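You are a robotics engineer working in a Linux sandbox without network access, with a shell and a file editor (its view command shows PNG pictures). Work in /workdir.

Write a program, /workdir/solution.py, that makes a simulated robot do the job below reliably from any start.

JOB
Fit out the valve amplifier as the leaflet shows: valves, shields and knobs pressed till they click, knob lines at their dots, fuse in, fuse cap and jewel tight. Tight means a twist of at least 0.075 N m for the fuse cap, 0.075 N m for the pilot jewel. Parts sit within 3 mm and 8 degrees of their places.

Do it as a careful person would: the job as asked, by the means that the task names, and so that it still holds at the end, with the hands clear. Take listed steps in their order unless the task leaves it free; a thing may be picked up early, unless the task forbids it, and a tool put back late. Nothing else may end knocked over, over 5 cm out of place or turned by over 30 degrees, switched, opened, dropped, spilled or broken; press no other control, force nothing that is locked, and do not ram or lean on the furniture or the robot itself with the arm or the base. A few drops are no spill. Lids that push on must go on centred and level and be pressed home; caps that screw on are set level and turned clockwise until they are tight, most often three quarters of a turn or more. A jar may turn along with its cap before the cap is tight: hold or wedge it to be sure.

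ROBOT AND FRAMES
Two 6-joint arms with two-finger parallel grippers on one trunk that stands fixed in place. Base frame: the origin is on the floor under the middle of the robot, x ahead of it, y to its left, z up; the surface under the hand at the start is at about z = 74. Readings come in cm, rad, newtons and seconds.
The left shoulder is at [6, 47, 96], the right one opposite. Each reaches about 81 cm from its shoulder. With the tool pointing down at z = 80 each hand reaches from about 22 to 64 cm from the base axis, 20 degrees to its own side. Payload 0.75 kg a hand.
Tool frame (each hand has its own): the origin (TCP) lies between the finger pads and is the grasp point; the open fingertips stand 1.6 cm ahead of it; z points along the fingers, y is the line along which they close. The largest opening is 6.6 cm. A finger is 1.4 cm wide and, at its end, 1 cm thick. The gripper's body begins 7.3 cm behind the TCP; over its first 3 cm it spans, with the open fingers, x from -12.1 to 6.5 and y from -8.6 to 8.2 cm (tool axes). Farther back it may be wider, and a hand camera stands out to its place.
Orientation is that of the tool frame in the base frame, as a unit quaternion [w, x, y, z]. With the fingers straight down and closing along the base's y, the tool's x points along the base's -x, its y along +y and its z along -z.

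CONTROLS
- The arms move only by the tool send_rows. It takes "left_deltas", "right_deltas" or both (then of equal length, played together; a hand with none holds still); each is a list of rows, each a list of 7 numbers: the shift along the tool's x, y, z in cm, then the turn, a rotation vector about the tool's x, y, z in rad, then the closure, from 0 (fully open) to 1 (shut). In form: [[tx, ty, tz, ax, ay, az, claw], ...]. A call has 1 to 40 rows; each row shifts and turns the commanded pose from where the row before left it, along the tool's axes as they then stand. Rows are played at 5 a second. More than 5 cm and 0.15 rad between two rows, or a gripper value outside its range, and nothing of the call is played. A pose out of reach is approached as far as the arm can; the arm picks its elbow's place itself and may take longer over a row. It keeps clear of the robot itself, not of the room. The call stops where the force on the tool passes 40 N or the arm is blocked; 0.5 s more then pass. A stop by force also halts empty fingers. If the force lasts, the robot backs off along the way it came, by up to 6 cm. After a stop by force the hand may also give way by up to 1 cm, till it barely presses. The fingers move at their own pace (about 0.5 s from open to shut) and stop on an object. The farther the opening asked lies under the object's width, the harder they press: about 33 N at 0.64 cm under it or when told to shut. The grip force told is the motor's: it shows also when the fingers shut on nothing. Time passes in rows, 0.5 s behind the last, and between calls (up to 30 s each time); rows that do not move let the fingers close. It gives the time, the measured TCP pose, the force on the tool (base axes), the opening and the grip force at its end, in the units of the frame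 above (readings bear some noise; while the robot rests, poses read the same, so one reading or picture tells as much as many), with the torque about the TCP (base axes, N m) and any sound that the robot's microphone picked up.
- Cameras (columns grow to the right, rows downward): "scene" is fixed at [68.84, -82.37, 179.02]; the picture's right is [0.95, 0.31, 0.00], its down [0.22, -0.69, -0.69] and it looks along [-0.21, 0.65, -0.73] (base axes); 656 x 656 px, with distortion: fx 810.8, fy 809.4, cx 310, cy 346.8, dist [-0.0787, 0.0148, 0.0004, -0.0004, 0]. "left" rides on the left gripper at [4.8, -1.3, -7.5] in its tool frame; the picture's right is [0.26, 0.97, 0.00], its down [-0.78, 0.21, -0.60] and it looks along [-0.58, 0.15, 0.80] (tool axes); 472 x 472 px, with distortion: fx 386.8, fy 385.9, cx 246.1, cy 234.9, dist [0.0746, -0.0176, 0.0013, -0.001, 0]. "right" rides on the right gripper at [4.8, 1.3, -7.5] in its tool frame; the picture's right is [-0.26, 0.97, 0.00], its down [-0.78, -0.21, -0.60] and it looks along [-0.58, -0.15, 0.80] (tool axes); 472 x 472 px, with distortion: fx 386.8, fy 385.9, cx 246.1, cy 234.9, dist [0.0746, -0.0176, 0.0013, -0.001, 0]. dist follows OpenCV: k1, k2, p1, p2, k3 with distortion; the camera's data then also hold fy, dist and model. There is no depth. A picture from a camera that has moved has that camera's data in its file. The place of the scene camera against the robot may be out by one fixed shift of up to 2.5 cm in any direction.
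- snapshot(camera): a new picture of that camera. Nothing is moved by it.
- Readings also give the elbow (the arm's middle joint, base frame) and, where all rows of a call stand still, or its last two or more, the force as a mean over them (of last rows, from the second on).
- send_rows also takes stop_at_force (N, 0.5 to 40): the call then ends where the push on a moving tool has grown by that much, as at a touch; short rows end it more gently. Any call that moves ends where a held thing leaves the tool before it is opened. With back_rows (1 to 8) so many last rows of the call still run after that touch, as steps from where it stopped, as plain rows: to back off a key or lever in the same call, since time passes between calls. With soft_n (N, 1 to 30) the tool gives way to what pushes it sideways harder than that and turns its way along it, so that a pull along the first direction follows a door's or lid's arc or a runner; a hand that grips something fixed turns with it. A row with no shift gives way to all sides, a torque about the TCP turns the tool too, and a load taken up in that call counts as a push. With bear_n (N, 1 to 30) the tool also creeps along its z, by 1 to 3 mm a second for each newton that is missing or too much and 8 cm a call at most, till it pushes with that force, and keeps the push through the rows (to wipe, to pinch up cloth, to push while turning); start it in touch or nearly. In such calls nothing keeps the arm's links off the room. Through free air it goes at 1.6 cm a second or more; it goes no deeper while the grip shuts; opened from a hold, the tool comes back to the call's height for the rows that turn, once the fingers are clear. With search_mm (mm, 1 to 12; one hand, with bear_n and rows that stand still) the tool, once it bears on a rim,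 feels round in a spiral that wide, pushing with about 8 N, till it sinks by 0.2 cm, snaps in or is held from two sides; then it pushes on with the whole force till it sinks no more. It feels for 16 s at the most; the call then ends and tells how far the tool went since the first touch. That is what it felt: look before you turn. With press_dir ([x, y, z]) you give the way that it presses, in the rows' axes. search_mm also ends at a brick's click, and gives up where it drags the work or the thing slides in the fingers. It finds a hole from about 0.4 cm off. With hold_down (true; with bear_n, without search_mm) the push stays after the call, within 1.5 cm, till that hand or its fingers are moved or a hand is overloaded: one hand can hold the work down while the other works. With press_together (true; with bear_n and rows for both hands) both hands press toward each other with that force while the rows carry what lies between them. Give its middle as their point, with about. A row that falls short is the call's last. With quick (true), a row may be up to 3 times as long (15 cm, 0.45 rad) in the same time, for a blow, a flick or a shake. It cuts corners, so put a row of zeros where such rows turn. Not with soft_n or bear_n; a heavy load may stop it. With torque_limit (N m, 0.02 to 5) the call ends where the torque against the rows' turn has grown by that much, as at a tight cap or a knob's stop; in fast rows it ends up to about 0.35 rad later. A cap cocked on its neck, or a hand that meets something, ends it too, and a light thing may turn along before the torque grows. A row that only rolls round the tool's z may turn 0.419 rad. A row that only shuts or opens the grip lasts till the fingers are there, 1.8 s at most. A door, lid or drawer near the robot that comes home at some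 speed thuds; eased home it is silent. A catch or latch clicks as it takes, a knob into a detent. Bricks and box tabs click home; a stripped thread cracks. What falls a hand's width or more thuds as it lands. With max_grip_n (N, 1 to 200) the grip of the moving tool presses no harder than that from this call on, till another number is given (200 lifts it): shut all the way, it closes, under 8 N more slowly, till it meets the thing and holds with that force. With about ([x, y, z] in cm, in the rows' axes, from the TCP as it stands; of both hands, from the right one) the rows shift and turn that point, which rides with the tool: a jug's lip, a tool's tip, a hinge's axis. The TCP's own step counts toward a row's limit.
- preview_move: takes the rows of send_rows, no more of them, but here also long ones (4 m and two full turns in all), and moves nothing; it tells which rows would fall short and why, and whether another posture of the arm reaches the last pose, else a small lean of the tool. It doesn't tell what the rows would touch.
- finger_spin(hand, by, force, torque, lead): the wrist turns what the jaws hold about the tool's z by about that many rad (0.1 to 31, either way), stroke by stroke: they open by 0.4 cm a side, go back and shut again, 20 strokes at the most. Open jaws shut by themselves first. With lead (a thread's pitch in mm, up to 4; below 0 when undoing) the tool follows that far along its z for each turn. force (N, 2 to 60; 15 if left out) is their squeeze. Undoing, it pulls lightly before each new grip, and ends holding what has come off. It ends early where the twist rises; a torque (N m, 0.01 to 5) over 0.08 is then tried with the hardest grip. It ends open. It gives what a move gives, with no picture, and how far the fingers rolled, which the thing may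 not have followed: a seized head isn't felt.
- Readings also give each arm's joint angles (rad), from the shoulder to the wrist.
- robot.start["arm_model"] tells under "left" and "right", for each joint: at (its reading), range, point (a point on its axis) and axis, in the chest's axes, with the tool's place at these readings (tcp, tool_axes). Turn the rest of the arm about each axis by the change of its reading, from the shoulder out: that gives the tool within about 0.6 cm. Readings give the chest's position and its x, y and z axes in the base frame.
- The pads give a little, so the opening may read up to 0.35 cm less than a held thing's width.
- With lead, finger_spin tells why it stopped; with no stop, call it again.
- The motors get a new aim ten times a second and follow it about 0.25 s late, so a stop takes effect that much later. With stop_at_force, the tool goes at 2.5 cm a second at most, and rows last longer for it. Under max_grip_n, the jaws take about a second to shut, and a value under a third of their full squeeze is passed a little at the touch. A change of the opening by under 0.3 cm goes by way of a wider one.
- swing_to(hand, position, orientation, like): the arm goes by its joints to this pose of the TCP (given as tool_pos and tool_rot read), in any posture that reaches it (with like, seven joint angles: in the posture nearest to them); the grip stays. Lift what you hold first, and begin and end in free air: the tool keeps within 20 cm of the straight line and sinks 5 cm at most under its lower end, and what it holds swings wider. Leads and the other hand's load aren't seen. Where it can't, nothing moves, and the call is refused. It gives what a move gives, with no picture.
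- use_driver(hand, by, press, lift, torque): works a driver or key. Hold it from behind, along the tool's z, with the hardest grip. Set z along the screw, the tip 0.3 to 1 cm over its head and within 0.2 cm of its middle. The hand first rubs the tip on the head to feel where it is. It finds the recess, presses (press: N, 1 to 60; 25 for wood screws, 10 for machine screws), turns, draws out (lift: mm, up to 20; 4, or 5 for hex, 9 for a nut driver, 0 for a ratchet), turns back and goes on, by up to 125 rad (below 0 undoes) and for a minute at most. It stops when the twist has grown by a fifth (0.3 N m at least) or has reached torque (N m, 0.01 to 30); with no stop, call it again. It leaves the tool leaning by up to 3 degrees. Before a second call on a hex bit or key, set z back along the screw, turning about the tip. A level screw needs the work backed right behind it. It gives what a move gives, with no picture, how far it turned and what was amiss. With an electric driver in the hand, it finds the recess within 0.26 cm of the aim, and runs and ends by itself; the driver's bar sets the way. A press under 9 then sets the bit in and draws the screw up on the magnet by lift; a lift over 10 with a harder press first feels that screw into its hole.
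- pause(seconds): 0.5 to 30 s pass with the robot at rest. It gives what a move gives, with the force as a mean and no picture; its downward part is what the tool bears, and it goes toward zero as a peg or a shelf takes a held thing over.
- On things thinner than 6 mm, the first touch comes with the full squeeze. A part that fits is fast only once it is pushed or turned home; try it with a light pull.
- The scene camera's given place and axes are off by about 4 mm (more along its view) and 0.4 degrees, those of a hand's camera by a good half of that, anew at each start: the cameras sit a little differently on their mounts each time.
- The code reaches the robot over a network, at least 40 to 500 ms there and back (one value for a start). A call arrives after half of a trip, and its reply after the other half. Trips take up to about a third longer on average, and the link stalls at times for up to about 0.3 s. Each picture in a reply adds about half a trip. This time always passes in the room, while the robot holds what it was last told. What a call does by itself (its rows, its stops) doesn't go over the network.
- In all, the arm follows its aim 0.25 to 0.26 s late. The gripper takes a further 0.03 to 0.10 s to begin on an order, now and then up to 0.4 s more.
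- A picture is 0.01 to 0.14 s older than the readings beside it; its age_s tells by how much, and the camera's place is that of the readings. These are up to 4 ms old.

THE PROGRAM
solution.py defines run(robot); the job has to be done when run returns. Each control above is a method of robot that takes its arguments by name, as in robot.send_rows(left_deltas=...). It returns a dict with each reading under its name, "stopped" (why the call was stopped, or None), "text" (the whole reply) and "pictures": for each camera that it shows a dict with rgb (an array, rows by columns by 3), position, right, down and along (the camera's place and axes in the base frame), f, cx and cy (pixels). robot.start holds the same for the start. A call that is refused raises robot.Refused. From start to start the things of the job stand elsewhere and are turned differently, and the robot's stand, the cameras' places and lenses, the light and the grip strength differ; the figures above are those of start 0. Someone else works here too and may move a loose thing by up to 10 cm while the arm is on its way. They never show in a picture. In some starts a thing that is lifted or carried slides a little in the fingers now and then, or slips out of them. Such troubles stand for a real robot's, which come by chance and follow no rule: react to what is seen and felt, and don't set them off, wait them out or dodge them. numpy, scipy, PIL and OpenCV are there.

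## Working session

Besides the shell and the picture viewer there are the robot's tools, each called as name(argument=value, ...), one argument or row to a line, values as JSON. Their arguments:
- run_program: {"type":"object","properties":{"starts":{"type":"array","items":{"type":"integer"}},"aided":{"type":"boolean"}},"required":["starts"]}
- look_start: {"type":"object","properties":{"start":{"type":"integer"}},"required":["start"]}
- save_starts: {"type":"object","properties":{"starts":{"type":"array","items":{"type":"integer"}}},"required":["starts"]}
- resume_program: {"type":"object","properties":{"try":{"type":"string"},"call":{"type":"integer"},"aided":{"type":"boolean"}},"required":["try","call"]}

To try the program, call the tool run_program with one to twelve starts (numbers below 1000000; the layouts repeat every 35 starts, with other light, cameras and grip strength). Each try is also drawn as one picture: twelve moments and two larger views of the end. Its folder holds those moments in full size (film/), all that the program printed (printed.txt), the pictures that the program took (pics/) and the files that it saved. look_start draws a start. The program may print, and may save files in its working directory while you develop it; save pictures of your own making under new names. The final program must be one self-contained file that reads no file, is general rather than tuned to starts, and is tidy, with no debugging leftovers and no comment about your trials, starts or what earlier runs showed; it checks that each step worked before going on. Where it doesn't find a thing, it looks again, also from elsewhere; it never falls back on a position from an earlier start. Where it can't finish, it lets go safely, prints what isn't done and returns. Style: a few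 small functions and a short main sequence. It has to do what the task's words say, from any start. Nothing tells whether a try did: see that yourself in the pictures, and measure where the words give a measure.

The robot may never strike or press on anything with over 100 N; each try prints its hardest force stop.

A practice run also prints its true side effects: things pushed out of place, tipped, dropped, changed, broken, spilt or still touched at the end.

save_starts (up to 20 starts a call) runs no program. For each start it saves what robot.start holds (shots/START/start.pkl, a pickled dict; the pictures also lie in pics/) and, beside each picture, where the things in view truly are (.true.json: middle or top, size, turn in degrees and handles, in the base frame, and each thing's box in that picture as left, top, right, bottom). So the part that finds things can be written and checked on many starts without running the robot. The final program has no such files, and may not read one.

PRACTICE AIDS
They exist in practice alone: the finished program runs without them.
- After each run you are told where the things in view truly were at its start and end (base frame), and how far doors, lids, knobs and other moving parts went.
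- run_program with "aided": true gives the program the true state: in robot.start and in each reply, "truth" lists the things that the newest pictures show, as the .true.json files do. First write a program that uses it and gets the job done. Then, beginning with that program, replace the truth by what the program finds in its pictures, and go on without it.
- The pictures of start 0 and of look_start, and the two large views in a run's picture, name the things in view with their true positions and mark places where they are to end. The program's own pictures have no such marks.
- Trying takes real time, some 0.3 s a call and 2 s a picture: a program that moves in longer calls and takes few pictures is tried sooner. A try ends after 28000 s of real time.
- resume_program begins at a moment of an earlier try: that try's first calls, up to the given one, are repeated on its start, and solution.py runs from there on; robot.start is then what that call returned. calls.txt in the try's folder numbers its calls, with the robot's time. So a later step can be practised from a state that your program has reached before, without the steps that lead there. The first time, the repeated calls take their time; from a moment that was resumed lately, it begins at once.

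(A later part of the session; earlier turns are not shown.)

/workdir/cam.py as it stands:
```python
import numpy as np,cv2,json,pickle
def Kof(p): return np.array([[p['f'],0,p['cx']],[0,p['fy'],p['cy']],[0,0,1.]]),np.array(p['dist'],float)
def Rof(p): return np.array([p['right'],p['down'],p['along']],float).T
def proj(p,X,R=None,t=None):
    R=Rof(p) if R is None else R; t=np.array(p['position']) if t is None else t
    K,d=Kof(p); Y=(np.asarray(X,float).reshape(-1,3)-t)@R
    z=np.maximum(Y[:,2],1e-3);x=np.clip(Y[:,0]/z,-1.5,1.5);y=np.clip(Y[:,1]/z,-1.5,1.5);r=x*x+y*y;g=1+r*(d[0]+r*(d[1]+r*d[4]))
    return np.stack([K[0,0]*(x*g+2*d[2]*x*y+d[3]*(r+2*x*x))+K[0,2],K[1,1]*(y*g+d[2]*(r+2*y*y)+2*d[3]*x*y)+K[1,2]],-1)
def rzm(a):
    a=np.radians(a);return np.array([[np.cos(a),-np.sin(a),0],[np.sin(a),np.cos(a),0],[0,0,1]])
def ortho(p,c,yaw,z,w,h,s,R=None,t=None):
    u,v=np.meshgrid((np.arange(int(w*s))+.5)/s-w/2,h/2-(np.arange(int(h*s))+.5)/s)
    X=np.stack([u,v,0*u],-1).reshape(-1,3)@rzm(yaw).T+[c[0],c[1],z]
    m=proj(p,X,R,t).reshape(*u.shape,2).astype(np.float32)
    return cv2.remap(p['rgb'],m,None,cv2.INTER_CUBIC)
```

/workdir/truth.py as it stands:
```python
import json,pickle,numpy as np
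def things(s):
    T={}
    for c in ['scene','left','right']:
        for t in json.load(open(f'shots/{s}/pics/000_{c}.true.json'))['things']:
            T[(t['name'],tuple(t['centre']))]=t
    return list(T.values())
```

```bash
cd /workdir && cat x_dev.py mock.py ld.py e14.py lg.sh pv.py t17.py t18.py t14.py lay.py
```

```text
import pickle,time,os
np.set_printoptions(linewidth=220,suppress=True,precision=2)
_f=None
def LOG(*a):
    global _f
    _f=_f or open('log.txt','w');print('[%d %.0fs]'%(W.n,time.process_time()),*a,file=_f,flush=True)
class W:
    n=0;T={};pics=0;last=None;world=None
    def __init__(s,r): s.r=r;s.start=r.start;s.Refused=r.Refused;s.note(r.start);pickle.dump(r.start,open('start.pkl','wb'))
    def note(s,r):
        if r.get('truth'): W.last=r['truth']
        for t in r.get('truth',[]): W.T[(t['name'],tuple(t['centre']))]=t
    def __getattr__(s,k):
        f=getattr(s.r,k)
        def g(**kw):
            r=f(**kw);W.n+=1;s.note(r)
            if r.get('stopped'): LOG('STOP',r['stopped'][:200])
            if r.get('heard'): LOG('HEARD',r['heard'])
            return r
        return g
def note_picture(a,picture,view,tag=''):
    w=W.world
    with open('pics.pk','ab') as f: pickle.dump(dict(tag=tag,h=a.hand,pic={**picture,'rgb':cv2.imencode('.png',picture['rgb'])[1]},pose=view.pose,q=view.q,x=a.rig.x.copy(),eye=view.eye,opening=a.opening,truth=W.last,n=W.n,labels=view.labels,
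        held=a.part and (a.part.kind,a.hold),parts=[(p.kind,p.pose,p.seated) for p in w.parts],rack=w.rack,leaflet=w.leaflet),f)
    LOG('pic',W.pics,a.hand,view.pose[:3,3].round(0),a.q.round(1),view.labels,getattr(view,'shot',np.zeros(0)).round(1));W.pics+=1
def truth(name,near=None):
    c=[t for t in W.T.values() if name in t['name']]
    return min(c,key=lambda t:norm(np.array(t['centre'][:2])-near[:2])) if near is not None else c
def now(name,near):
    c=[t for t in W.last or [] if name in t['name']]
    return min(c,key=lambda t:norm(np.array(t['centre'])-near)) if c else None
def dump(): pickle.dump(list(W.T.values()),open('truth.pkl','wb'))
"""Kinematic stand-in for the robot: catches crashes before a real run."""
import pickle,sys,os,numpy as np
os.makedirs('/tmp/mock',exist_ok=True);src=open('/workdir/solution.py').read();os.chdir('/tmp/mock');os.system('rm -f pics.pk')
G={};exec(compile(src,'solution.py','exec'),G);globals().update({k:v for k,v in G.items() if k[0]!='_'})
import glob,json
class Mock:
    class Refused(Exception): pass
    def __init__(s,n):
        s.start=pickle.load(open(f'/workdir/shots/{n}/start.pkl','rb'));s.T={h:read_pose(s.start,h) for h in SIDE};s.o={h:6.6 for h in SIDE}
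        s.start['truth']=sum([json.load(open(f))['things'] for f in glob.glob(f'/workdir/shots/{n}/pics/*.true.json')],[])
        s.m={h:inv(s.T[h])@camera_pose(s.start['pictures'][h]) for h in SIDE}
    def reply(s):
        r=dict(s.start,stopped=None)
        for h in SIDE: r[h+'_tool_pos']=s.T[h][:3,3];r[h+'_tool_rot']=np.roll(Rotation.from_matrix(s.T[h][:3,:3]).as_quat(),1);r[h+'_opening']=s.o[h]
        return r
    def send_rows(s,**k):
        for h in SIDE:
            for r in k.get(h+'_deltas',[]):
                assert norm(r[:3])<=5 and norm(r[3:6])<=.15,r
                s.T[h]=s.T[h]@step(r[:6]);s.o[h]=6.6*(1-r[6])
        return s.reply()
    def snapshot(s,camera):
        C=s.T[camera]@s.m[camera];return dict(s.reply(),pictures={camera:dict(s.start['pictures'][camera],position=C[:3,3],right=C[:3,0],down=C[:3,1],along=C[:3,2])})
if __name__=='__main__':
    m=Mock(int(sys.argv[1]));ch=[t for t in m.start['truth'] if 'chassis' in t['name']][0]
    G['find_board']=lambda *a:(1,np.r_[ch['centre'][:2],ch['yaw']*DEG]);G['Rig'].learn=lambda *a:5
    G['run'](m);print(open('log.txt').read())
import glob,pickle,sys,time,os
for f in sorted(glob.glob('/workdir/src/[a-y]_*.py')): exec(compile(open(f).read(),f,'exec'))
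np.set_printoptions(linewidth=200,suppress=True,precision=2)
from mont import mont
def LOG(*a): print(*a)
def save(im,n='z'): cv2.imwrite(f'/workdir/v/{n}.png',np.clip(im,0,255).astype(np.uint8)[...,::-1] if im.ndim==3 else np.clip(im,0,255).astype(np.uint8))
KIND={'rectifier valve':'rectifier','power valve':'power','preamp valve':'preamp','valve shield':'shield','glass fuse':'fuse','fuse cap':'cap','pilot jewel':'jewel','pointer knob':'knob'}
def entries(run):
    with open(glob.glob(f'/workdir/runs/{run}*/pics.pk')[0] if '_' not in run else f'/workdir/runs/{run}/pics.pk','rb') as f:
        while 1:
            try: yield pickle.load(f)
            except Exception: return
def mkview(e):
    v=View({**e['pic'],'rgb':cv2.imdecode(e['pic']['rgb'],1)},e['pose']);v.e=e;v.hand,v.q,v.eye,v.opening,v.labels=e['h'],e['q'],e['eye'],e['opening'],e['labels'];return v
class Stub:
    def __init__(s,run): s.start=pickle.load(open(f'/workdir/runs/{run}/start.pkl','rb'))
def world_at(run,e):
    w=World(Stub(run));w.rig.x=e['x'].copy();w.rack,w.leaflet=e['rack'],e['leaflet']
    for k,p,s in e['parts']: w.parts.append(Part(k,p));w.parts[-1].seated=s
    return w
def draw(v,shapes,k=1,solids=None):
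    im=cv2.resize(v.rgb,None,fx=k,fy=k,interpolation=cv2.INTER_CUBIC)
    for s,p,*c in shapes:
        P=s.edges(p,v.pose[:3,3])[0];ok=v.shows(P) if solids is None else in_sight(v,P,solids)
        for u,o in zip((v.pixels(P)+.5)*k-.5,ok):
            if abs(u).max()<3000: cv2.circle(im,(int(u[0]*16),int(u[1]*16)),12,(c[0] if c else (0,255,0)) if o else (0,90,255),-1,cv2.LINE_AA,4)
    return im
def crop(v,c,half,out=280,shapes=(),img=None):
    uv=v.pixels(np.array([c]))[0];r=half*v.lens[0,0]/norm(v.pose[:3,3]-c);k=out/2/r
    im=cv2.warpAffine(np.float32(v.rgb if img is None else img),np.array([[k,0,out/2-k*uv[0]],[0,k,out/2-k*uv[1]]]),(out,out),flags=cv2.INTER_CUBIC)
    im=np.clip(im*(240/max(30,np.percentile(im,99.5))),0,255).astype(np.uint8)
    if im.ndim==2: im=np.dstack([im]*3)
    for s,p,*col in shapes:
        P=s.edges(p,v.pose[:3,3])[0]
        for u,o in zip((v.pixels(P)-uv)*k+out/2,v.shows(P)):
            if abs(u).max()<3000: cv2.circle(im,(int(u[0]*16),int(u[1]*16)),14,(col[0] if col else (0,255,0)) if o else (0,90,255),-1,cv2.LINE_AA,4)
    return im
def label(im,t): im=np.ascontiguousarray(im);cv2.putText(im,str(t),(4,16),0,.5,(255,255,0),1,cv2.LINE_AA);return im
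def run(robot):
    robot=W(robot);W.world=world=World(robot)
    try:
        views=find_chassis(world);ch=truth('chassis')[0];LOG('chassis',world.rig.x[24:26],world.rig.x[26]/DEG,ch['centre'],ch['yaw'])
        f=truth('glass fuse');f=f[0]['centre'] if f else [46.7,4]
        world.rack=shift(f[0],f[1],RACK_TOP)@turn('z',-45*DEG)@shift(0,2.4)
        for k in range(3):
          for x,y in ((12,17),(-3,20),(-13,10),(0,3),(-12,-8),(3,-14)):
            X=(world.rack@shift(x,y,1))[:3,3];seen=[v for v in views if v.shows(X+np.array([[3,3,0],[-3,3,0],[3,-3,0],[-3,-3,0]])).all() and norm(v.pose[:3,3]-X)<40]
            if len(seen)<k+2 or k==0: views+=filter(None,[look_at(world,X,28,seen)])
            else: LOG('skip',x,y,len(seen))
    finally: dump()
cut -c1-${2:-230} runs/$1/log.txt | sed 's/\. / /g; s/  */ /g; s/\[ /[/g' | grep -v "${3:-\] pic }"
from ld import *
E=list(entries(sys.argv[1]));sel=eval(sys.argv[2]) if sys.argv[2] else range(len(E));sz=int(sys.argv[3]);ims=[]
for i in sel:
    v=mkview(E[i]);e=E[i];sh=[]
    if len(sys.argv)>5:
        sh=[(SHAPES[k],p) for k,p,s in e['parts'] if not(e['held'] and 0)]
        if e['held']: sh=[(SHAPES[e['held'][0]],v.pose@inv(v.eye)@e['held'][1],(255,0,255))]
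    ims.append(label(cv2.resize(draw(v,sh),(sz,sz),interpolation=cv2.INTER_AREA),f"{i}{v.hand[0]}"))
save(mont(ims,int(sys.argv[4])))
from ld import *
def true_parts(run):
    T=pickle.load(open(f'runs/{run}/truth.pkl','rb'));P=[]
    for t in T:
        if t['name'] in KIND and not any(norm(p.middle-t['centre'])<.8 for p in P):
            k=KIND[t['name']];p=Part(k,shift(*t['centre'])@turn('z',t['yaw']*DEG)@turn('y',t['tilt']*DEG)@shift(z=-SHAPES[k].height/2));p.t=t;P.append(p)
    return P
if __name__=='__main__':
    run='022_start11';E=list(entries(run));V=[mkview(e) for e in E];w=world_at(run,E[-1]);w.parts=true_parts(run)
    t=time.time();[v.edges for v in V];print(time.time()-t)
    save(mont([np.dstack([V[i].edges.max(0)]*3) for i in (13,18,15)]+[V[i].rgb for i in (13,18,15)],3))
    for p in w.parts:
        vs=[v for v in V if v.shows(p.middle[None])[0]];t=time.time()
        pose,s=fit(p.shape,p.pose,vs,shift(*p.middle),[.4,.4,.1,0,0,0],w.solids(p));print(p.kind,p.middle,len(vs),(pose-p.pose)[:3,3]*10,round(s,2),round(time.time()-t,2))
from t17 import *
def setup(run):
    E=list(entries(run));V=[mkview(e) for e in E];w=world_at(run,E[-1]);w.parts=true_parts(run)
    for v in V: v.eye=w.rig.eye(v.hand);v.pose=w.rig.tool(v.hand,v.q)@v.eye
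    return w,V
def section(items,R,H,H0=-.3,d=.025):
    r,h=np.meshgrid(np.arange(0,R,d),np.arange(H0,H,d));a=b=0*r;n=m=1e-3+0*r
    for pose,vs,shape,sol in items:
        for v in vs:
            eye=v.pose[:3,3];e=place(inv(pose),[eye])[0];out=np.hypot(*e[:2]);F=pose@turn('z',np.arctan2(e[1],e[0]));wt=(25/norm(e))**2
            if not in_sight(v,place(pose,[[0,0,H/2]]),sol)[0]: continue
            for ang in np.arange(-80,81,20)*DEG if e[2]>0 else []:
                P=place(F,np.stack([r*np.cos(ang),r*np.sin(ang),h],-1).reshape(-1,3));uv,_,way=v.across(P,np.tile(F[:3,:3]@[-np.sin(ang),np.cos(ang),0],(len(P),1)))
                a=a+wt*map_coordinates(v.edges,[way,uv[:,1],uv[:,0]],np.float32,order=1).reshape(r.shape);n=n+wt
            if out>6:
              for s in (1,-1):
                c=r/out;P=place(F,np.stack([r*c,s*r*np.sqrt(1-c*c),h],-1).reshape(-1,3));uv,_,way=v.across(P,np.tile(F[:3,2],(len(P),1)))
                b=b+wt*map_coordinates(v.edges,[way,uv[:,1],uv[:,0]],np.float32,order=1).reshape(r.shape);m=m+wt
    im=np.dstack([a/n*2.2,b/m*1.5,b/m*1.5])[::-1];k=2 if H>4 else 4;im=np.clip(cv2.resize(im,None,fx=k,fy=k),0,255).astype(np.uint8);S=k/d
    for y in np.arange(0,H,.5): cv2.putText(im,'%.1f'%y,(0,int(len(im)-(y-H0)*S+3)),0,.35,(255,255,0));cv2.line(im,(25,int(len(im)-(y-H0)*S)),(32,int(len(im)-(y-H0)*S)),(255,255,0))
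    for x in np.arange(.5,R,.5): cv2.line(im,(int(x*S),0),(int(x*S),12),(255,255,0))
    if items[0][2] is not None:
        for x,y in items[0][2].profile: cv2.circle(im,(int(x*S+k/2),int(len(im)-(y-H0)*S-k/2)),2,(255,255,255),-1)
    return im
if __name__=='__main__':
    I={}
    for run in ('022_start11','022_start1'):
        w,V=setup(run);f=[p for p in w.parts if p.kind=='fuse'][0];F=shift(*f.middle[:2],75.6)@turn('z',-45*DEG)
        w.parts.append(Part('jewel',F@shift(5.65,-4.8)))
        if not any(p.kind=='cap' for p in w.parts): w.parts.append(Part('cap',F@shift(-5.65,0) if run[-2:]=='11' else shift(33,5.5,74)))
        for p in w.parts:
            vs=[v for v in V if v.shows(p.middle[None])[0]];sol=w.solids(p)[1:2]+w.solids(p)[7:]
            p.pose,s=fit(p.shape,p.pose,vs,shift(*p.middle),[.4,.4,.001,0,0,0],sol);print(p.kind,round(s,2),end='; ')
            if p.pose[2,2]>.9: I.setdefault(p.kind,[]).append((p.pose,vs,p.shape,sol))
        vs=[v for v in V if v.labels>5]
        for n,x,y in (('holder',-11,-.4),('pilot',-11.2,-5.8),('pre',-4.2,.2),('shaft',-6.2,-5.8),('oct',-4.2,5.8)): I.setdefault(n,[]).append((w.rig.chassis()@shift(x,y),vs,None,[]))
    def pad(ims):
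        H=max(len(i) for i in ims);return np.hstack([np.pad(i,((H-len(i),0),(0,6),(0,0))) for i in ims])
    save(pad([label(section(I[k],1.9,SHAPES[k].height+.3),k) for k in ('rectifier','power','preamp','shield')]+[label(section(I[k],1.4,SHAPES[k].height+.5),k) for k in ('fuse','cap','jewel','knob')]))
    save(pad([label(section(I[k],1.8,2.6),k) for k in ('holder','pilot','pre','shaft','oct')]),'y')
from ld import *
import json
def shot(s):
    st=pickle.load(open(f'shots/{s}/start.pkl','rb'));T=[]
    for f in glob.glob(f'shots/{s}/pics/*.true.json'):
        j=json.load(open(f));T+=j if isinstance(j,list) else j.get('things',[])
    return st,T
if __name__=='__main__':
  ims=[]
  for s in (0,1,4,11,20,26,28,19):
    st,T=shot(s);p=st['pictures']['scene'];v=View(p,camera_pose(p));f=[t for t in T if 'glass fuse' in t['name']];f=f[0]['centre'] if f else [46.7,4,0]
    F=shift(f[0],f[1],74)@turn('z',-45*DEG)@shift(12,8);im=v.flat(v.rgb,F,48,38,4)[::-1].copy()
    for x in range(-30,61,10):
        for y in range(-30,47,10): cv2.circle(im,((x-12+48)*4,(38-y+8)*4),1+(x==0 and y==0)*2,(0,255,0),-1)
    cv2.putText(im,str(s),(5,20),0,.6,(0,255,0),2);ims.append(im);print(s,f,p['position'],[ (t['name'],t['centre'],t['size'],t['yaw'],t['tilt']) for t in T if 'leaf' in t['name'] or 'rack' in t['name']][:2])
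  save(mont(ims,4))
from truth import *
from cam import rzm
for s in range(35):
    T=things(s)
    ch=[t for t in T if 'chassis' in t['name']][0]
    f=[t for t in T if 'glass fuse' in t['name']]
    o=[]
    for t in T:
        if 'chassis' in t['name']: continue
        if t['foot_top_z'][0]<74.2 or t.get('tilt'):
            o.append('%s(%.0f,%.0f%s)'%(t['name'].split()[0][:4] if 'valve'!=t['name'].split()[0] else 'shld',t['centre'][0],t['centre'][1],(' T%d y%d'%(t['tilt'],t['yaw']) if t.get('tilt') else '')))
    print(s,len(T),'ch',ch['centre'][:2],ch['yaw'],'f',f[0]['centre'][:2] if f else None,' '.join(o))
print(T[0]);print([t for t in T if t.get('tilt')])
```

```bash
cd /workdir && python pv.py 022_start11 "[0,3,7,10,11,12,13,14,15,16,17,18]" 400 4 && python lay.py 2>/dev/null | head -36 | cut -c1-200; ls; ls runs | tail -8
```

```text
0 16 ch [56.0, -10.9] -50.0 f [39.6, 11.0] powe(34,29) powe(58,27) shld(38,25) poin(28,2) poin(35,-4)
1 16 ch [56.4, -23.4] -48.0 f [39.6, -3.1] rect(60,8) powe(42,23) shld(37,16) poin(26,-9 T87 y122)
2 16 ch [59.4, -26.3] -46.0 f [43.1, -6.6] powe(49,19) powe(56,11) prea(44,13) poin(35,-19) poin(38,-21) poin(30,-2)
3 16 ch [56.3, -4.1] -46.0 f [39.6, 18.1] rect(57,20) prea(42,36) poin(26,19) poin(30,1) poin(27,23)
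4 16 ch [62.6, -18.5] -51.0 f None rect(70,13) powe(59,25 T92 y-35) powe(65,18) shld(64,0) poin(34,-5)
5 16 ch [61.0, -13.7] -47.0 f [43.1, 7.5] rect(66,19 T92 y-41) powe(54,28) shld(42,24) poin(33,-4) poin(39,-7)
6 16 ch [64.1, -15.1] -47.0 f [46.7, 4.0] powe(46,22) prea(41,16) poin(33,-7) poin(42,-10) poin(33,9)
7 16 ch [58.9, -20.7] -44.0 f [46.7, 4.0] rect(70,14 T91 y119) powe(48,25) prea(40,20) poin(33,7) poin(34,-4) poin(37,-8) poin(35,14)
8 16 ch [59.4, -21.9] -44.0 f [43.1, 0.4] rect(65,8) powe(68,14) poin(30,4) poin(34,-10) poin(37,-14)
9 16 ch [63.7, -8.4] -46.0 f [46.7, 11.0] powe(44,28) prea(38,27) poin(35,-3) poin(35,15)
10 16 ch [55.0, -11.1] -53.0 f [39.6, 11.0] rect(62,23 T91 y-41) shld(60,9)
11 16 ch [64.5, -8.5] -43.0 f [46.7, 11.0] rect(67,12) powe(49,33) powe(73,24) prea(45,26) poin(33,3 T180 y-22) poin(34,-1) poin(38,-4)
12 16 ch [62.7, -16.1] -43.0 f [46.7, 4.0] rect(68,17 T91 y-50) powe(48,24) prea(40,20) poin(34,-6) poin(42,-15) poin(34,7)
13 16 ch [55.3, -18.2] -45.0 f [39.6, 4.0] rect(63,5) powe(52,22) shld(55,0)
14 16 ch [58.1, -23.1] -48.0 f [39.6, -3.1] rect(61,9 T91 y-53) powe(42,19) shld(36,13) poin(24,-8 T90 y106) poin(31,-15 T87 y-35) poin(41,-19 T180 y-92)
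15 16 ch [54.7, -11.8] -39.0 f [39.6, 11.0] rect(63,11 T88 y46) powe(40,31) powe(67,22) prea(35,24) poin(28,1)
16 16 ch [58.4, -14.1] -49.0 f [43.1, 7.5] rect(67,17 T91 y106) powe(49,32 T91 y1) prea(41,28) poin(30,-2) poin(34,-8) poin(31,13)
17 16 ch [58.3, -13.1] -45.0 f [43.1, 7.5] rect(65,12) powe(56,24) powe(63,21 T92 y142) prea(60,5) poin(29,8 T87 y-138) poin(36,-5)
18 16 ch [61.8, -19.0] -50.0 f [46.7, 4.0] prea(34,17) shld(43,21) poin(33,-7) poin(39,-8)
19 16 ch [53.2, -19.0] -49.0 f [39.6, 4.0] rect(62,9) powe(45,29 T91 y8) poin(25,5) poin(30,-7)
20 16 ch [59.7, -26.3] -45.0 f [46.7, -3.1] rect(65,-3) powe(58,18 T92 y120) powe(65,12 T92 y-50) poin(34,-14) poin(38,-18 T180 y-3) poin(33,3)
21 16 ch [62.2, -11.0] -55.0 f [43.1, 7.5] powe(51,31) powe(65,24) shld(38,23) poin(30,1 T87 y147) poin(37,-7) poin(32,12)
22 16 ch [58.9, -14.0] -45.0 f [43.1, 7.5] rect(68,11) shld(62,2) poin(30,-3) poin(40,-13)
23 16 ch [57.1, -9.4] -40.0 f [39.6, 11.0] powe(50,35 T92 y147) prea(30,25) shld(39,27) poin(27,3 T90 y142) poin(29,-0) poin(35,-4) poin(29,16)
24 16 ch [66.9, -13.8] -40.0 f [46.7, 4.0] powe(43,21) powe(66,13) prea(38,15) poin(33,-4) poin(38,-11) poin(34,9)
25 16 ch [63.9, -15.3] -45.0 f [46.7, 4.0] prea(43,22) poin(32,-6) poin(36,-7) poin(40,-13 T180 y88) poin(34,10)
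26 16 ch [66.2, -15.1] -57.0 f [46.7, 4.0] shld(44,22) poin(32,3) poin(34,-6) poin(38,-10) poin(35,10)
27 16 ch [57.8, -21.7] -43.0 f [43.1, 0.4] powe(44,24) powe(59,19 T92 y-49) shld(40,16) poin(31,-6 T87 y-42) poin(32,-13 T180 y-50) poin(32,7)
28 16 ch [63.0, -16.6] -50.0 f [46.7, 4.0] rect(74,12) powe(55,26) shld(43,20) poin(29,4 T180 y-73) poin(34,-4) poin(39,-8) poin(36,11)
29 16 ch [61.5, -12.8] -44.0 f [46.7, 11.0] rect(66,14) powe(54,32) powe(61,30 T92 y-46) prea(40,27) poin(33,13) poin(34,2) poin(41,-4) poin(32,17)
30 16 ch [57.9, -16.3] -46.0 f [39.6, 4.0] rect(62,12) poin(27,6) poin(30,10)
31 16 ch [63.8, -10.8] -44.0 f [43.1, 7.5] rect(67,19 T91 y113) powe(50,27) powe(59,24 T92 y131) prea(37,20) shld(42,25) poin(28,2) poin(31,-3) poin(38,-8)
32 16 ch [54.2, -12.8] -45.0 f [39.6, 11.0] rect(58,16) powe(50,30) shld(39,27) poin(32,0) poin(34,-4 T88 y128) poin(25,15)
33 16 ch [55.9, -18.6] -44.0 f [39.6, 4.0] rect(58,8) prea(38,20) poin(24,2 T87 y117) poin(30,-8) poin(33,-13)
34 16 ch [58.2, -9.3] -47.0 f [39.6, 11.0] rect(64,18) powe(38,32 T92 y43) powe(67,24) shld(39,26) poin(29,0 T90 y-53) poin(32,-4)
{'name': 'amplifier chassis', 'centre': [58.2, -9.3, 79.7], 'size': [28.0, 18.0, 11.4], 'yaw': -47.0, 'tilt': 0, 'foot_top_z': [74.0, 85.4], 'box': [153, 123, 432, 413]}
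D0.pkl
an1.py
an2.py
an3.py
an4.py
cam.py
e10.py
e11.py
e12.py
e13.py
e14.py
e2.py
e3.py
e4.py
e5.py
e6.py
e7.py
e8.py
e9.py
kin.py
lay.py
ld.py
lg.sh
mk.sh
mk1.py
mk2.py
mock.py
model0.pkl
mont.py
ob.pkl
pics
pv.py
runs
shots
show.py
solution.py
src
src_old
start0
t1.py
t10.py
t11.py
t12.py
t13.py
t14.py
t15.py
t16.py
t17.py
t18.py
t2.py
t3.py
t4.py
t5.py
t6.py
t7.py
t8.py
t9.py
truth.py
v
x_dev.py
x_dev_old.py
017_start1
018_start1
019_start1
020_start1
021_start1
021_start11
022_start1
022_start11
```

View /workdir/v/z.png

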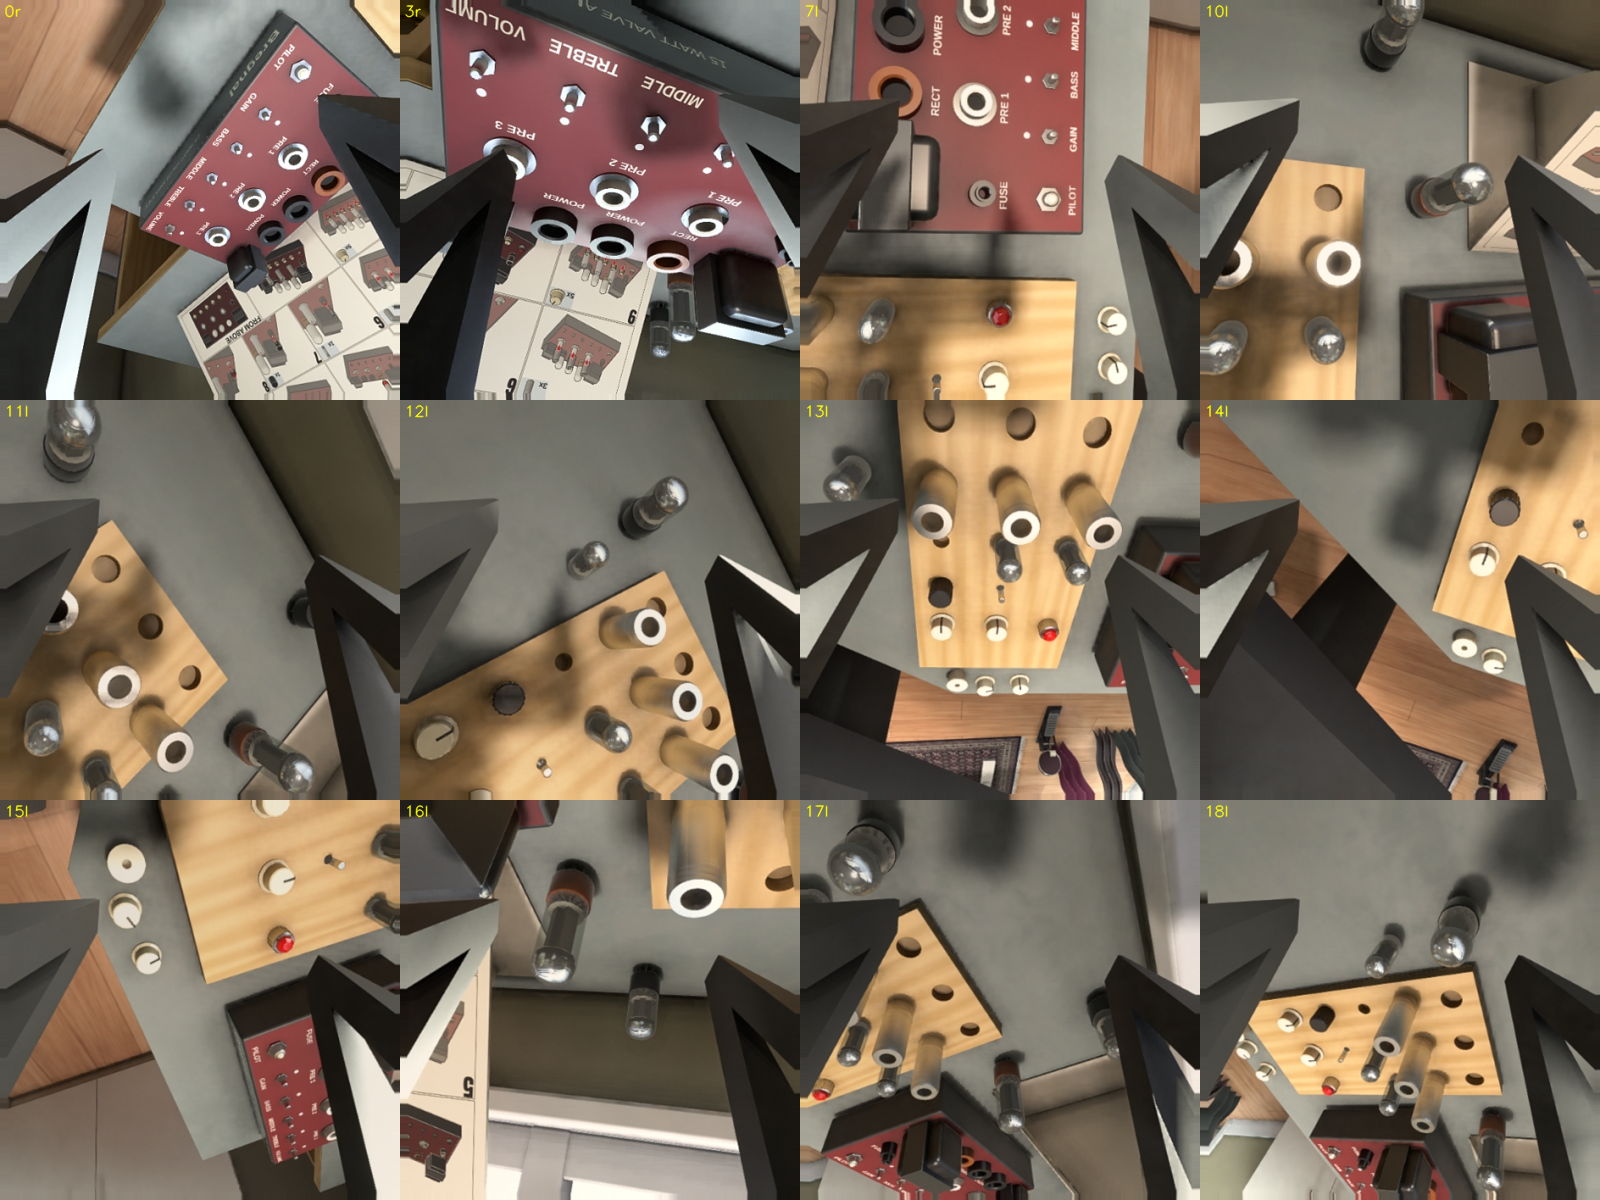

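View /workdir/start0/pics/000_scene.png

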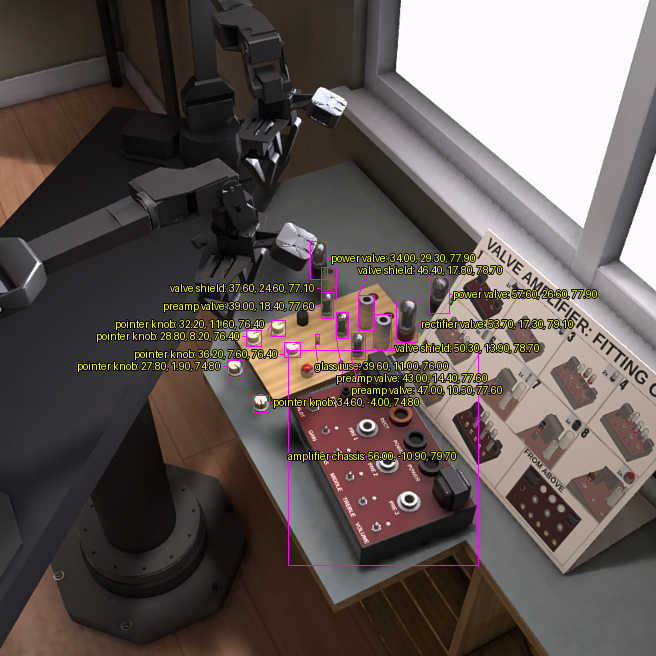

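run_program(
  starts=[4,7,14,16,20,23,27,34],
  aided=true,
)

```text
start 4: the program ran to its end; ended at 150 s after 59 calls; force stops 0; side effects: none; picture: runs/023_start4/film.png
truly, at the start (base frame, cm): amplifier chassis middle [62.6, -18.5, 79.7], turned -51.0 degrees; rectifier valve middle [70.1, 13.0, 78.6], turned -97.0 degrees; power valve middle [59.2, 25.2, 75.6], turned -35.0 degrees; power valve middle [64.7, 18.3, 77.9], turned 116.0 degrees; preamp valve middle [46.1, 11.3, 77.6], turned -45.0 degrees; valve shield middle [49.5, 14.7, 78.7], turned -45.0 degrees; preamp valve middle [50.1, 7.4, 77.6], turned -45.0 degrees; valve shield middle [53.5, 10.7, 78.7], turned -45.0 degrees; preamp valve middle [54.0, 3.4, 77.6], turned -45.0 degrees; valve shield middle [64.1, 0.1, 77.1], turned -3.0 degrees; pointer knob middle [33.9, -5.4, 74.8], turned 34.0 degrees; pointer knob middle [39.9, -2.8, 76.4], turned -45.0 degrees; pointer knob middle [42.7, -7.6, 76.4], turned -8.0 degrees; pointer knob middle [39.3, 4.5, 76.4], turned -45.0 degrees; pointer knob middle [43.3, 0.6, 76.4], turned -45.0 degrees; fuse cap middle [42.7, 7.9, 76.7], turned -45.0 degrees
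truly, at the end (base frame, cm): amplifier chassis middle [62.6, -18.5, 79.7], turned -51.0 degrees; glass fuse middle [46.7, 4.0, 76.0], turned -45.0 degrees; rectifier valve middle [70.1, 13.0, 78.6], turned -97.0 degrees; power valve middle [59.2, 25.2, 75.6], turned -35.0 degrees; power valve middle [64.7, 18.3, 77.9], turned 116.0 degrees; preamp valve middle [46.1, 11.3, 77.6], turned -45.0 degrees; valve shield middle [49.5, 14.7, 78.7], turned -45.0 degrees; preamp valve middle [50.1, 7.4, 77.6], turned -45.0 degrees; valve shield middle [53.5, 10.7, 78.7], turned -45.0 degrees; preamp valve middle [54.0, 3.4, 77.6], turned -45.0 degrees; valve shield middle [64.1, 0.1, 77.1], turned -3.0 degrees; pointer knob middle [33.9, -5.4, 74.8], turned 34.0 degrees; pointer knob middle [39.9, -2.8, 76.4], turned -45.0 degrees; pointer knob middle [42.7, -7.6, 76.4], turned -8.0 degrees; pointer knob middle [39.3, 4.5, 76.4], turned -45.0 degrees; pointer knob middle [43.3, 0.6, 76.4], turned -45.0 degrees

start 7: the program ran to its end; ended at 141 s after 58 calls; force stops 0; side effects: none; picture: runs/023_start7/film.png
truly, at the start (base frame, cm): amplifier chassis middle [58.9, -20.7, 79.7], turned -44.0 degrees; glass fuse middle [46.7, 4.0, 76.0], turned -45.0 degrees; rectifier valve middle [70.1, 14.3, 75.5], turned 119.0 degrees; power valve middle [48.4, 25.3, 77.9], turned 79.0 degrees; power valve middle [56.9, 14.1, 78.4], turned -45.0 degrees; preamp valve middle [40.0, 20.4, 76.7], turned 155.0 degrees; valve shield middle [49.5, 14.7, 78.7], turned -45.0 degrees; preamp valve middle [50.1, 7.4, 77.6], turned -45.0 degrees; valve shield middle [53.5, 10.7, 78.7], turned -45.0 degrees; preamp valve middle [54.0, 3.4, 77.6], turned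 -45.0 degrees; valve shield middle [57.4, 6.8, 78.7], turned -45.0 degrees; pointer knob middle [32.7, 6.7, 74.8], turned -84.0 degrees; pointer knob middle [34.4, -3.8, 74.8], turned 28.0 degrees; pointer knob middle [37.2, -7.6, 74.8], turned 148.0 degrees; pointer knob middle [34.7, 13.8, 74.8], turned 39.0 degrees; pointer knob middle [43.3, 0.6, 76.4], turned -45.0 degrees
truly, at the end (base frame, cm): amplifier chassis middle [58.9, -20.7, 79.7], turned -44.0 degrees; glass fuse middle [46.7, 4.0, 76.0], turned -45.0 degrees; rectifier valve middle [70.1, 14.3, 75.5], turned 119.0 degrees; power valve middle [48.4, 25.3, 77.9], turned 79.0 degrees; power valve middle [56.9, 14.1, 78.4], turned -45.0 degrees; preamp valve middle [40.0, 20.4, 76.7], turned 155.0 degrees; valve shield middle [49.5, 14.7, 78.7], turned -45.0 degrees; preamp valve middle [50.1, 7.4, 77.6], turned -45.0 degrees; valve shield middle [53.5, 10.7, 78.7], turned -45.0 degrees; preamp valve middle [54.0, 3.4, 77.6], turned -45.0 degrees; valve shield middle [57.4, 6.8, 78.7], turned -45.0 degrees; pointer knob middle [32.7, 6.7, 74.8], turned -84.0 degrees; pointer knob middle [34.4, -3.8, 74.8], turned 28.0 degrees; pointer knob middle [37.2, -7.6, 74.8], turned 148.0 degrees; pointer knob middle [34.7, 13.8, 74.8], turned 39.0 degrees; pointer knob middle [43.3, 0.6, 76.4], turned -45.0 degrees

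start 14: the program ran to its end; ended at 111 s after 50 calls; force stops 0; side effects: none; picture: runs/023_start14/film.png
truly, at the start (base frame, cm): amplifier chassis middle [58.1, -23.1, 79.7], turned -48.0 degrees; glass fuse middle [39.6, -3.1, 76.0], turned -45.0 degrees; rectifier valve middle [61.3, 9.0, 75.5], turned -53.0 degrees; power valve middle [42.1, 19.4, 77.9], turned 53.0 degrees; power valve middle [49.8, 7.1, 78.4], turned -45.0 degrees; preamp valve middle [39.0, 4.2, 77.6], turned -45.0 degrees; valve shield middle [36.5, 13.2, 77.1], turned -153.0 degrees; preamp valve middle [43.0, 0.3, 77.6], turned -45.0 degrees; valve shield middle [46.4, 3.7, 78.7], turned -45.0 degrees; preamp valve middle [47.0, -3.7, 77.6], turned -45.0 degrees; valve shield middle [50.3, -0.3, 78.7], turned -45.0 degrees; pointer knob middle [23.5, -8.2, 75.0], turned 106.0 degrees; pointer knob middle [31.1, -14.8, 75.0], turned -35.0 degrees; pointer knob middle [41.0, -19.2, 74.8], turned -92.0 degrees; pointer knob middle [32.2, -2.5, 76.4], turned -45.0 degrees; pointer knob middle [36.2, -6.5, 76.4], turned -45.0 degrees
truly, at the end (base frame, cm): amplifier chassis middle [58.1, -23.1, 79.7], turned -48.0 degrees; glass fuse middle [39.6, -3.1, 76.0], turned -45.0 degrees; rectifier valve middle [61.3, 9.0, 75.5], turned -53.0 degrees; power valve middle [42.1, 19.4, 77.9], turned 53.0 degrees; power valve middle [49.8, 7.1, 78.4], turned -45.0 degrees; preamp valve middle [39.0, 4.2, 77.6], turned -45.0 degrees; valve shield middle [36.5, 13.2, 77.1], turned -153.0 degrees; preamp valve middle [43.0, 0.3, 77.6], turned -45.0 degrees; valve shield middle [46.4, 3.7, 78.7], turned -45.0 degrees; preamp valve middle [47.0, -3.7, 77.6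], turned -45.0 degrees; valve shield middle [50.3, -0.3, 78.7], turned -45.0 degrees; pointer knob middle [23.5, -8.2, 75.0], turned 106.0 degrees; pointer knob middle [31.1, -14.8, 75.0], turned -35.0 degrees; pointer knob middle [41.0, -19.2, 74.8], turned -92.0 degrees; pointer knob middle [32.2, -2.5, 76.4], turned -45.0 degrees; pointer knob middle [36.2, -6.5, 76.4], turned -45.0 degrees

start 16: the program ran to its end; ended at 122 s after 58 calls; force stops 0; side effects: none; picture: runs/023_start16/film.png
truly, at the start (base frame, cm): amplifier chassis middle [58.4, -14.1, 79.7], turned -49.0 degrees; glass fuse middle [43.1, 7.5, 76.0], turned -45.0 degrees; rectifier valve middle [67.2, 17.4, 75.6], turned 106.0 degrees; power valve middle [49.2, 31.8, 75.6], turned 1.0 degrees; power valve middle [53.3, 17.7, 78.4], turned -45.0 degrees; preamp valve middle [40.9, 27.6, 76.7], turned 57.0 degrees; valve shield middle [46.0, 18.2, 78.7], turned -45.0 degrees; preamp valve middle [46.5, 10.9, 77.6], turned -45.0 degrees; valve shield middle [49.9, 14.3, 78.7], turned -45.0 degrees; preamp valve middle [50.5, 6.9, 77.6], turned -45.0 degrees; valve shield middle [53.9, 10.3, 78.7], turned -45.0 degrees; pointer knob middle [30.1, -1.7, 74.8], turned 19.0 degrees; pointer knob middle [36.3, 0.7, 76.4], turned -45.0 degrees; pointer knob middle [33.5, -7.5, 74.8], turned -40.0 degrees; pointer knob middle [30.7, 12.9, 74.8], turned 59.0 degrees; pointer knob middle [39.7, 4.1, 76.4], turned -45.0 degrees
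truly, at the end (base frame, cm): amplifier chassis middle [58.4, -14.1, 79.7], turned -49.0 degrees; glass fuse middle [43.1, 7.5, 76.0], turned -45.0 degrees; rectifier valve middle [67.2, 17.4, 75.6], turned 106.0 degrees; power valve middle [49.2, 31.8, 75.6], turned 1.0 degrees; power valve middle [53.3, 17.7, 78.4], turned -45.0 degrees; preamp valve middle [40.9, 27.6, 76.7], turned 57.0 degrees; valve shield middle [46.0, 18.2, 78.7], turned -45.0 degrees; preamp valve middle [46.5, 10.9, 77.6], turned -45.0 degrees; valve shield middle [49.9, 14.3, 78.7], turned -45.0 degrees; preamp valve middle [50.5, 6.9, 77.6], turned -45.0 degrees; valve shield middle [53.9, 10.3, 78.7], turned -45.0 degrees; pointer knob middle [30.1, -1.7, 74.8], turned 19.0 degrees; pointer knob middle [36.3, 0.7, 76.4], turned -45.0 degrees; pointer knob middle [33.5, -7.5, 74.8], turned -40.0 degrees; pointer knob middle [30.7, 12.9, 74.8], turned 59.0 degrees; pointer knob middle [39.7, 4.1, 76.4], turned -45.0 degrees

start 20: the program ran to its end; ended at 117 s after 55 calls; force stops 0; side effects: none; picture: runs/023_start20/film.png
truly, at the start (base frame, cm): amplifier chassis middle [59.7, -26.3, 79.7], turned -45.0 degrees; glass fuse middle [46.7, -3.1, 76.0], turned -45.0 degrees; rectifier valve middle [64.6, -2.7, 78.6], turned -125.0 degrees; power valve middle [58.4, 18.5, 75.6], turned 120.0 degrees; power valve middle [64.7, 12.5, 75.6], turned -50.0 degrees; preamp valve middle [46.1, 4.2, 77.6], turned -45.0 degrees; valve shield middle [49.5, 7.6, 78.7], turned -45.0 degrees; preamp valve middle [50.1, 0.3, 77.6], turned -45.0 degrees; valve shield middle [53.5, 3.7, 78.7], turned -45.0 degrees; preamp valve middle [54.0, -3.7, 77.6],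 turned -45.0 degrees; valve shield middle [57.4, -0.3, 78.7], turned -45.0 degrees; pointer knob middle [34.2, -6.5, 76.4], turned 56.0 degrees; pointer knob middle [34.5, -14.3, 74.8], turned 36.0 degrees; pointer knob middle [38.1, -18.4, 74.8], turned -3.0 degrees; pointer knob middle [33.4, 3.4, 74.8], turned -168.0 degrees; pointer knob middle [43.3, -6.5, 76.4], turned -45.0 degrees
truly, at the end (base frame, cm): amplifier chassis middle [59.7, -26.3, 79.7], turned -45.0 degrees; glass fuse middle [46.7, -3.1, 76.0], turned -45.0 degrees; rectifier valve middle [64.6, -2.7, 78.6], turned -125.0 degrees; power valve middle [58.4, 18.5, 75.6], turned 120.0 degrees; power valve middle [64.7, 12.5, 75.6], turned -50.0 degrees; preamp valve middle [46.1, 4.2, 77.6], turned -45.0 degrees; valve shield middle [49.5, 7.6, 78.7], turned -45.0 degrees; preamp valve middle [50.1, 0.3, 77.6], turned -45.0 degrees; valve shield middle [53.5, 3.7, 78.7], turned -45.0 degrees; preamp valve middle [54.0, -3.7, 77.6], turned -45.0 degrees; valve shield middle [57.4, -0.3, 78.7], turned -45.0 degrees; pointer knob middle [34.2, -6.5, 76.4], turned 56.0 degrees; pointer knob middle [34.5, -14.3, 74.8], turned 36.0 degrees; pointer knob middle [38.1, -18.4, 74.8], turned -3.0 degrees; pointer knob middle [33.4, 3.4, 74.8], turned -168.0 degrees; pointer knob middle [43.3, -6.5, 76.4], turned -45.0 degrees

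start 23: the program ran to its end; ended at 128 s after 58 calls; force stops 0; side effects: none; picture: runs/023_start23/film.png
truly, at the start (base frame, cm): amplifier chassis middle [57.1, -9.4, 79.7], turned -40.0 degrees; glass fuse middle [39.6, 11.0, 76.0], turned -45.0 degrees; rectifier valve middle [53.7, 17.3, 79.1], turned -45.0 degrees; power valve middle [49.6, 34.8, 75.6], turned 147.0 degrees; power valve middle [49.8, 21.2, 78.4], turned -45.0 degrees; preamp valve middle [29.7, 25.1, 76.7], turned -165.0 degrees; valve shield middle [39.1, 26.9, 77.1], turned -8.0 degrees; preamp valve middle [43.0, 14.4, 77.6], turned -45.0 degrees; valve shield middle [46.4, 17.8, 78.7], turned -45.0 degrees; preamp valve middle [47.0, 10.5, 77.6], turned -45.0 degrees; valve shield middle [50.3, 13.9, 78.7], turned -45.0 degrees; pointer knob middle [26.8, 3.2, 75.0], turned 142.0 degrees; pointer knob middle [28.7, -0.4, 74.8], turned 92.0 degrees; pointer knob middle [35.3, -3.7, 74.8], turned 22.0 degrees; pointer knob middle [28.9, 15.8, 74.8], turned 70.0 degrees; pointer knob middle [36.2, 7.6, 76.4], turned -45.0 degrees
truly, at the end (base frame, cm): amplifier chassis middle [57.1, -9.4, 79.7], turned -40.0 degrees; glass fuse middle [39.6, 11.0, 76.0], turned -45.0 degrees; rectifier valve middle [53.7, 17.3, 79.1], turned -45.0 degrees; power valve middle [49.6, 34.8, 75.6], turned 147.0 degrees; power valve middle [49.8, 21.2, 78.4], turned -45.0 degrees; preamp valve middle [29.7, 25.1, 76.7], turned -165.0 degrees; valve shield middle [39.1, 26.9, 77.1], turned -8.0 degrees; preamp valve middle [43.0, 14.4, 77.6], turned -45.0 degrees; valve shield middle [46.4, 17.8, 78.7], turned -45.0 degrees; preamp valve middle [47.0, 10.5, 77.6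], turned -45.0 degrees; valve shield middle [50.3, 13.9, 78.7], turned -45.0 degrees; pointer knob middle [26.8, 3.2, 75.0], turned 142.0 degrees; pointer knob middle [28.7, -0.4, 74.8], turned 92.0 degrees; pointer knob middle [35.3, -3.7, 74.8], turned 22.0 degrees; pointer knob middle [28.9, 15.8, 74.8], turned 70.0 degrees; pointer knob middle [36.2, 7.6, 76.4], turned -45.0 degrees

start 27: the program ran to its end; ended at 150 s after 56 calls; force stops 0; side effects: none; picture: runs/023_start27/film.png
truly, at the start (base frame, cm): amplifier chassis middle [57.8, -21.7, 79.7], turned -43.0 degrees; glass fuse middle [43.1, 0.4, 76.0], turned -45.0 degrees; rectifier valve middle [57.3, 6.6, 79.1], turned -45.0 degrees; power valve middle [43.7, 23.8, 77.9], turned -118.0 degrees; power valve middle [58.6, 19.4, 75.6], turned -49.0 degrees; preamp valve middle [42.6, 7.8, 77.6], turned -45.0 degrees; valve shield middle [40.3, 16.4, 77.1], turned 63.0 degrees; preamp valve middle [46.5, 3.8, 77.6], turned -45.0 degrees; valve shield middle [49.9, 7.2, 78.7], turned -45.0 degrees; preamp valve middle [50.5, -0.1, 77.6], turned -45.0 degrees; valve shield middle [53.9, 3.3, 78.7], turned -45.0 degrees; pointer knob middle [30.8, -5.8, 75.0], turned -42.0 degrees; pointer knob middle [31.9, -12.8, 74.8], turned -50.0 degrees; pointer knob middle [40.3, -10.3, 76.4], turned -45.0 degrees; pointer knob middle [31.6, 6.6, 74.8], turned 90.0 degrees; pointer knob middle [39.7, -3.0, 76.4], turned -45.0 degrees
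truly, at the end (base frame, cm): amplifier chassis middle [57.8, -21.7, 79.7], turned -43.0 degrees; glass fuse middle [43.1, 0.4, 76.0], turned -45.0 degrees; rectifier valve middle [57.3, 6.6, 79.1], turned -45.0 degrees; power valve middle [43.7, 23.8, 77.9], turned -118.0 degrees; power valve middle [58.6, 19.4, 75.6], turned -49.0 degrees; preamp valve middle [42.6, 7.8, 77.6], turned -45.0 degrees; valve shield middle [40.3, 16.4, 77.1], turned 63.0 degrees; preamp valve middle [46.5, 3.8, 77.6], turned -45.0 degrees; valve shield middle [49.9, 7.2, 78.7], turned -45.0 degrees; preamp valve middle [50.5, -0.1, 77.6], turned -45.0 degrees; valve shield middle [53.9, 3.3, 78.7], turned -45.0 degrees; pointer knob middle [30.8, -5.8, 75.0], turned -42.0 degrees; pointer knob middle [31.9, -12.8, 74.8], turned -50.0 degrees; pointer knob middle [40.3, -10.3, 76.4], turned -45.0 degrees; pointer knob middle [31.6, 6.6, 74.8], turned 90.0 degrees; pointer knob middle [39.7, -3.0, 76.4], turned -45.0 degrees

start 34: the program ran to its end; ended at 109 s after 59 calls; force stops 0; side effects: none; picture: runs/023_start34/film.png
truly, at the start (base frame, cm): amplifier chassis middle [58.2, -9.3, 79.7], turned -47.0 degrees; glass fuse middle [39.6, 11.0, 76.0], turned -45.0 degrees; rectifier valve middle [64.3, 18.1, 78.6], turned -116.0 degrees; power valve middle [38.5, 31.5, 75.6], turned 43.0 degrees; power valve middle [66.6, 24.0, 77.9], turned -169.0 degrees; preamp valve middle [39.0, 18.4, 77.6], turned -45.0 degrees; valve shield middle [38.8, 26.1, 77.1], turned 155.0 degrees; preamp valve middle [43.0, 14.4, 77.6], turned -45.0 degrees; valve shield middle [46.4, 17.8, 78.7], turned -45.0 degrees; preamp valve middle [47.0, 10.5, 77.6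], turned -45.0 degrees; valve shield middle [50.3, 13.9, 78.7], turned -45.0 degrees; pointer knob middle [28.9, 8.2, 76.4], turned -45.0 degrees; pointer knob middle [29.0, 0.0, 75.0], turned -53.0 degrees; pointer knob middle [32.3, -4.0, 74.8], turned 76.0 degrees; pointer knob middle [32.2, 11.6, 76.4], turned -45.0 degrees; pointer knob middle [36.2, 7.6, 76.4], turned -45.0 degrees
truly, at the end (base frame, cm): amplifier chassis middle [58.2, -9.3, 79.7], turned -47.0 degrees; glass fuse middle [39.6, 11.0, 76.0], turned -45.0 degrees; rectifier valve middle [64.3, 18.1, 78.6], turned -116.0 degrees; power valve middle [38.5, 31.5, 75.6], turned 43.0 degrees; power valve middle [66.6, 24.0, 77.9], turned -169.0 degrees; preamp valve middle [39.0, 18.4, 77.6], turned -45.0 degrees; valve shield middle [38.8, 26.1, 77.1], turned 155.0 degrees; preamp valve middle [43.0, 14.4, 77.6], turned -45.0 degrees; valve shield middle [46.4, 17.8, 78.7], turned -45.0 degrees; preamp valve middle [47.0, 10.5, 77.6], turned -45.0 degrees; valve shield middle [50.3, 13.9, 78.7], turned -45.0 degrees; pointer knob middle [28.9, 8.2, 76.4], turned -45.0 degrees; pointer knob middle [29.0, 0.0, 75.0], turned -53.0 degrees; pointer knob middle [32.3, -4.0, 74.8], turned 76.0 degrees; pointer knob middle [32.2, 11.6, 76.4], turned -45.0 degrees; pointer knob middle [36.2, 7.6, 76.4], turned -45.0 degrees
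```

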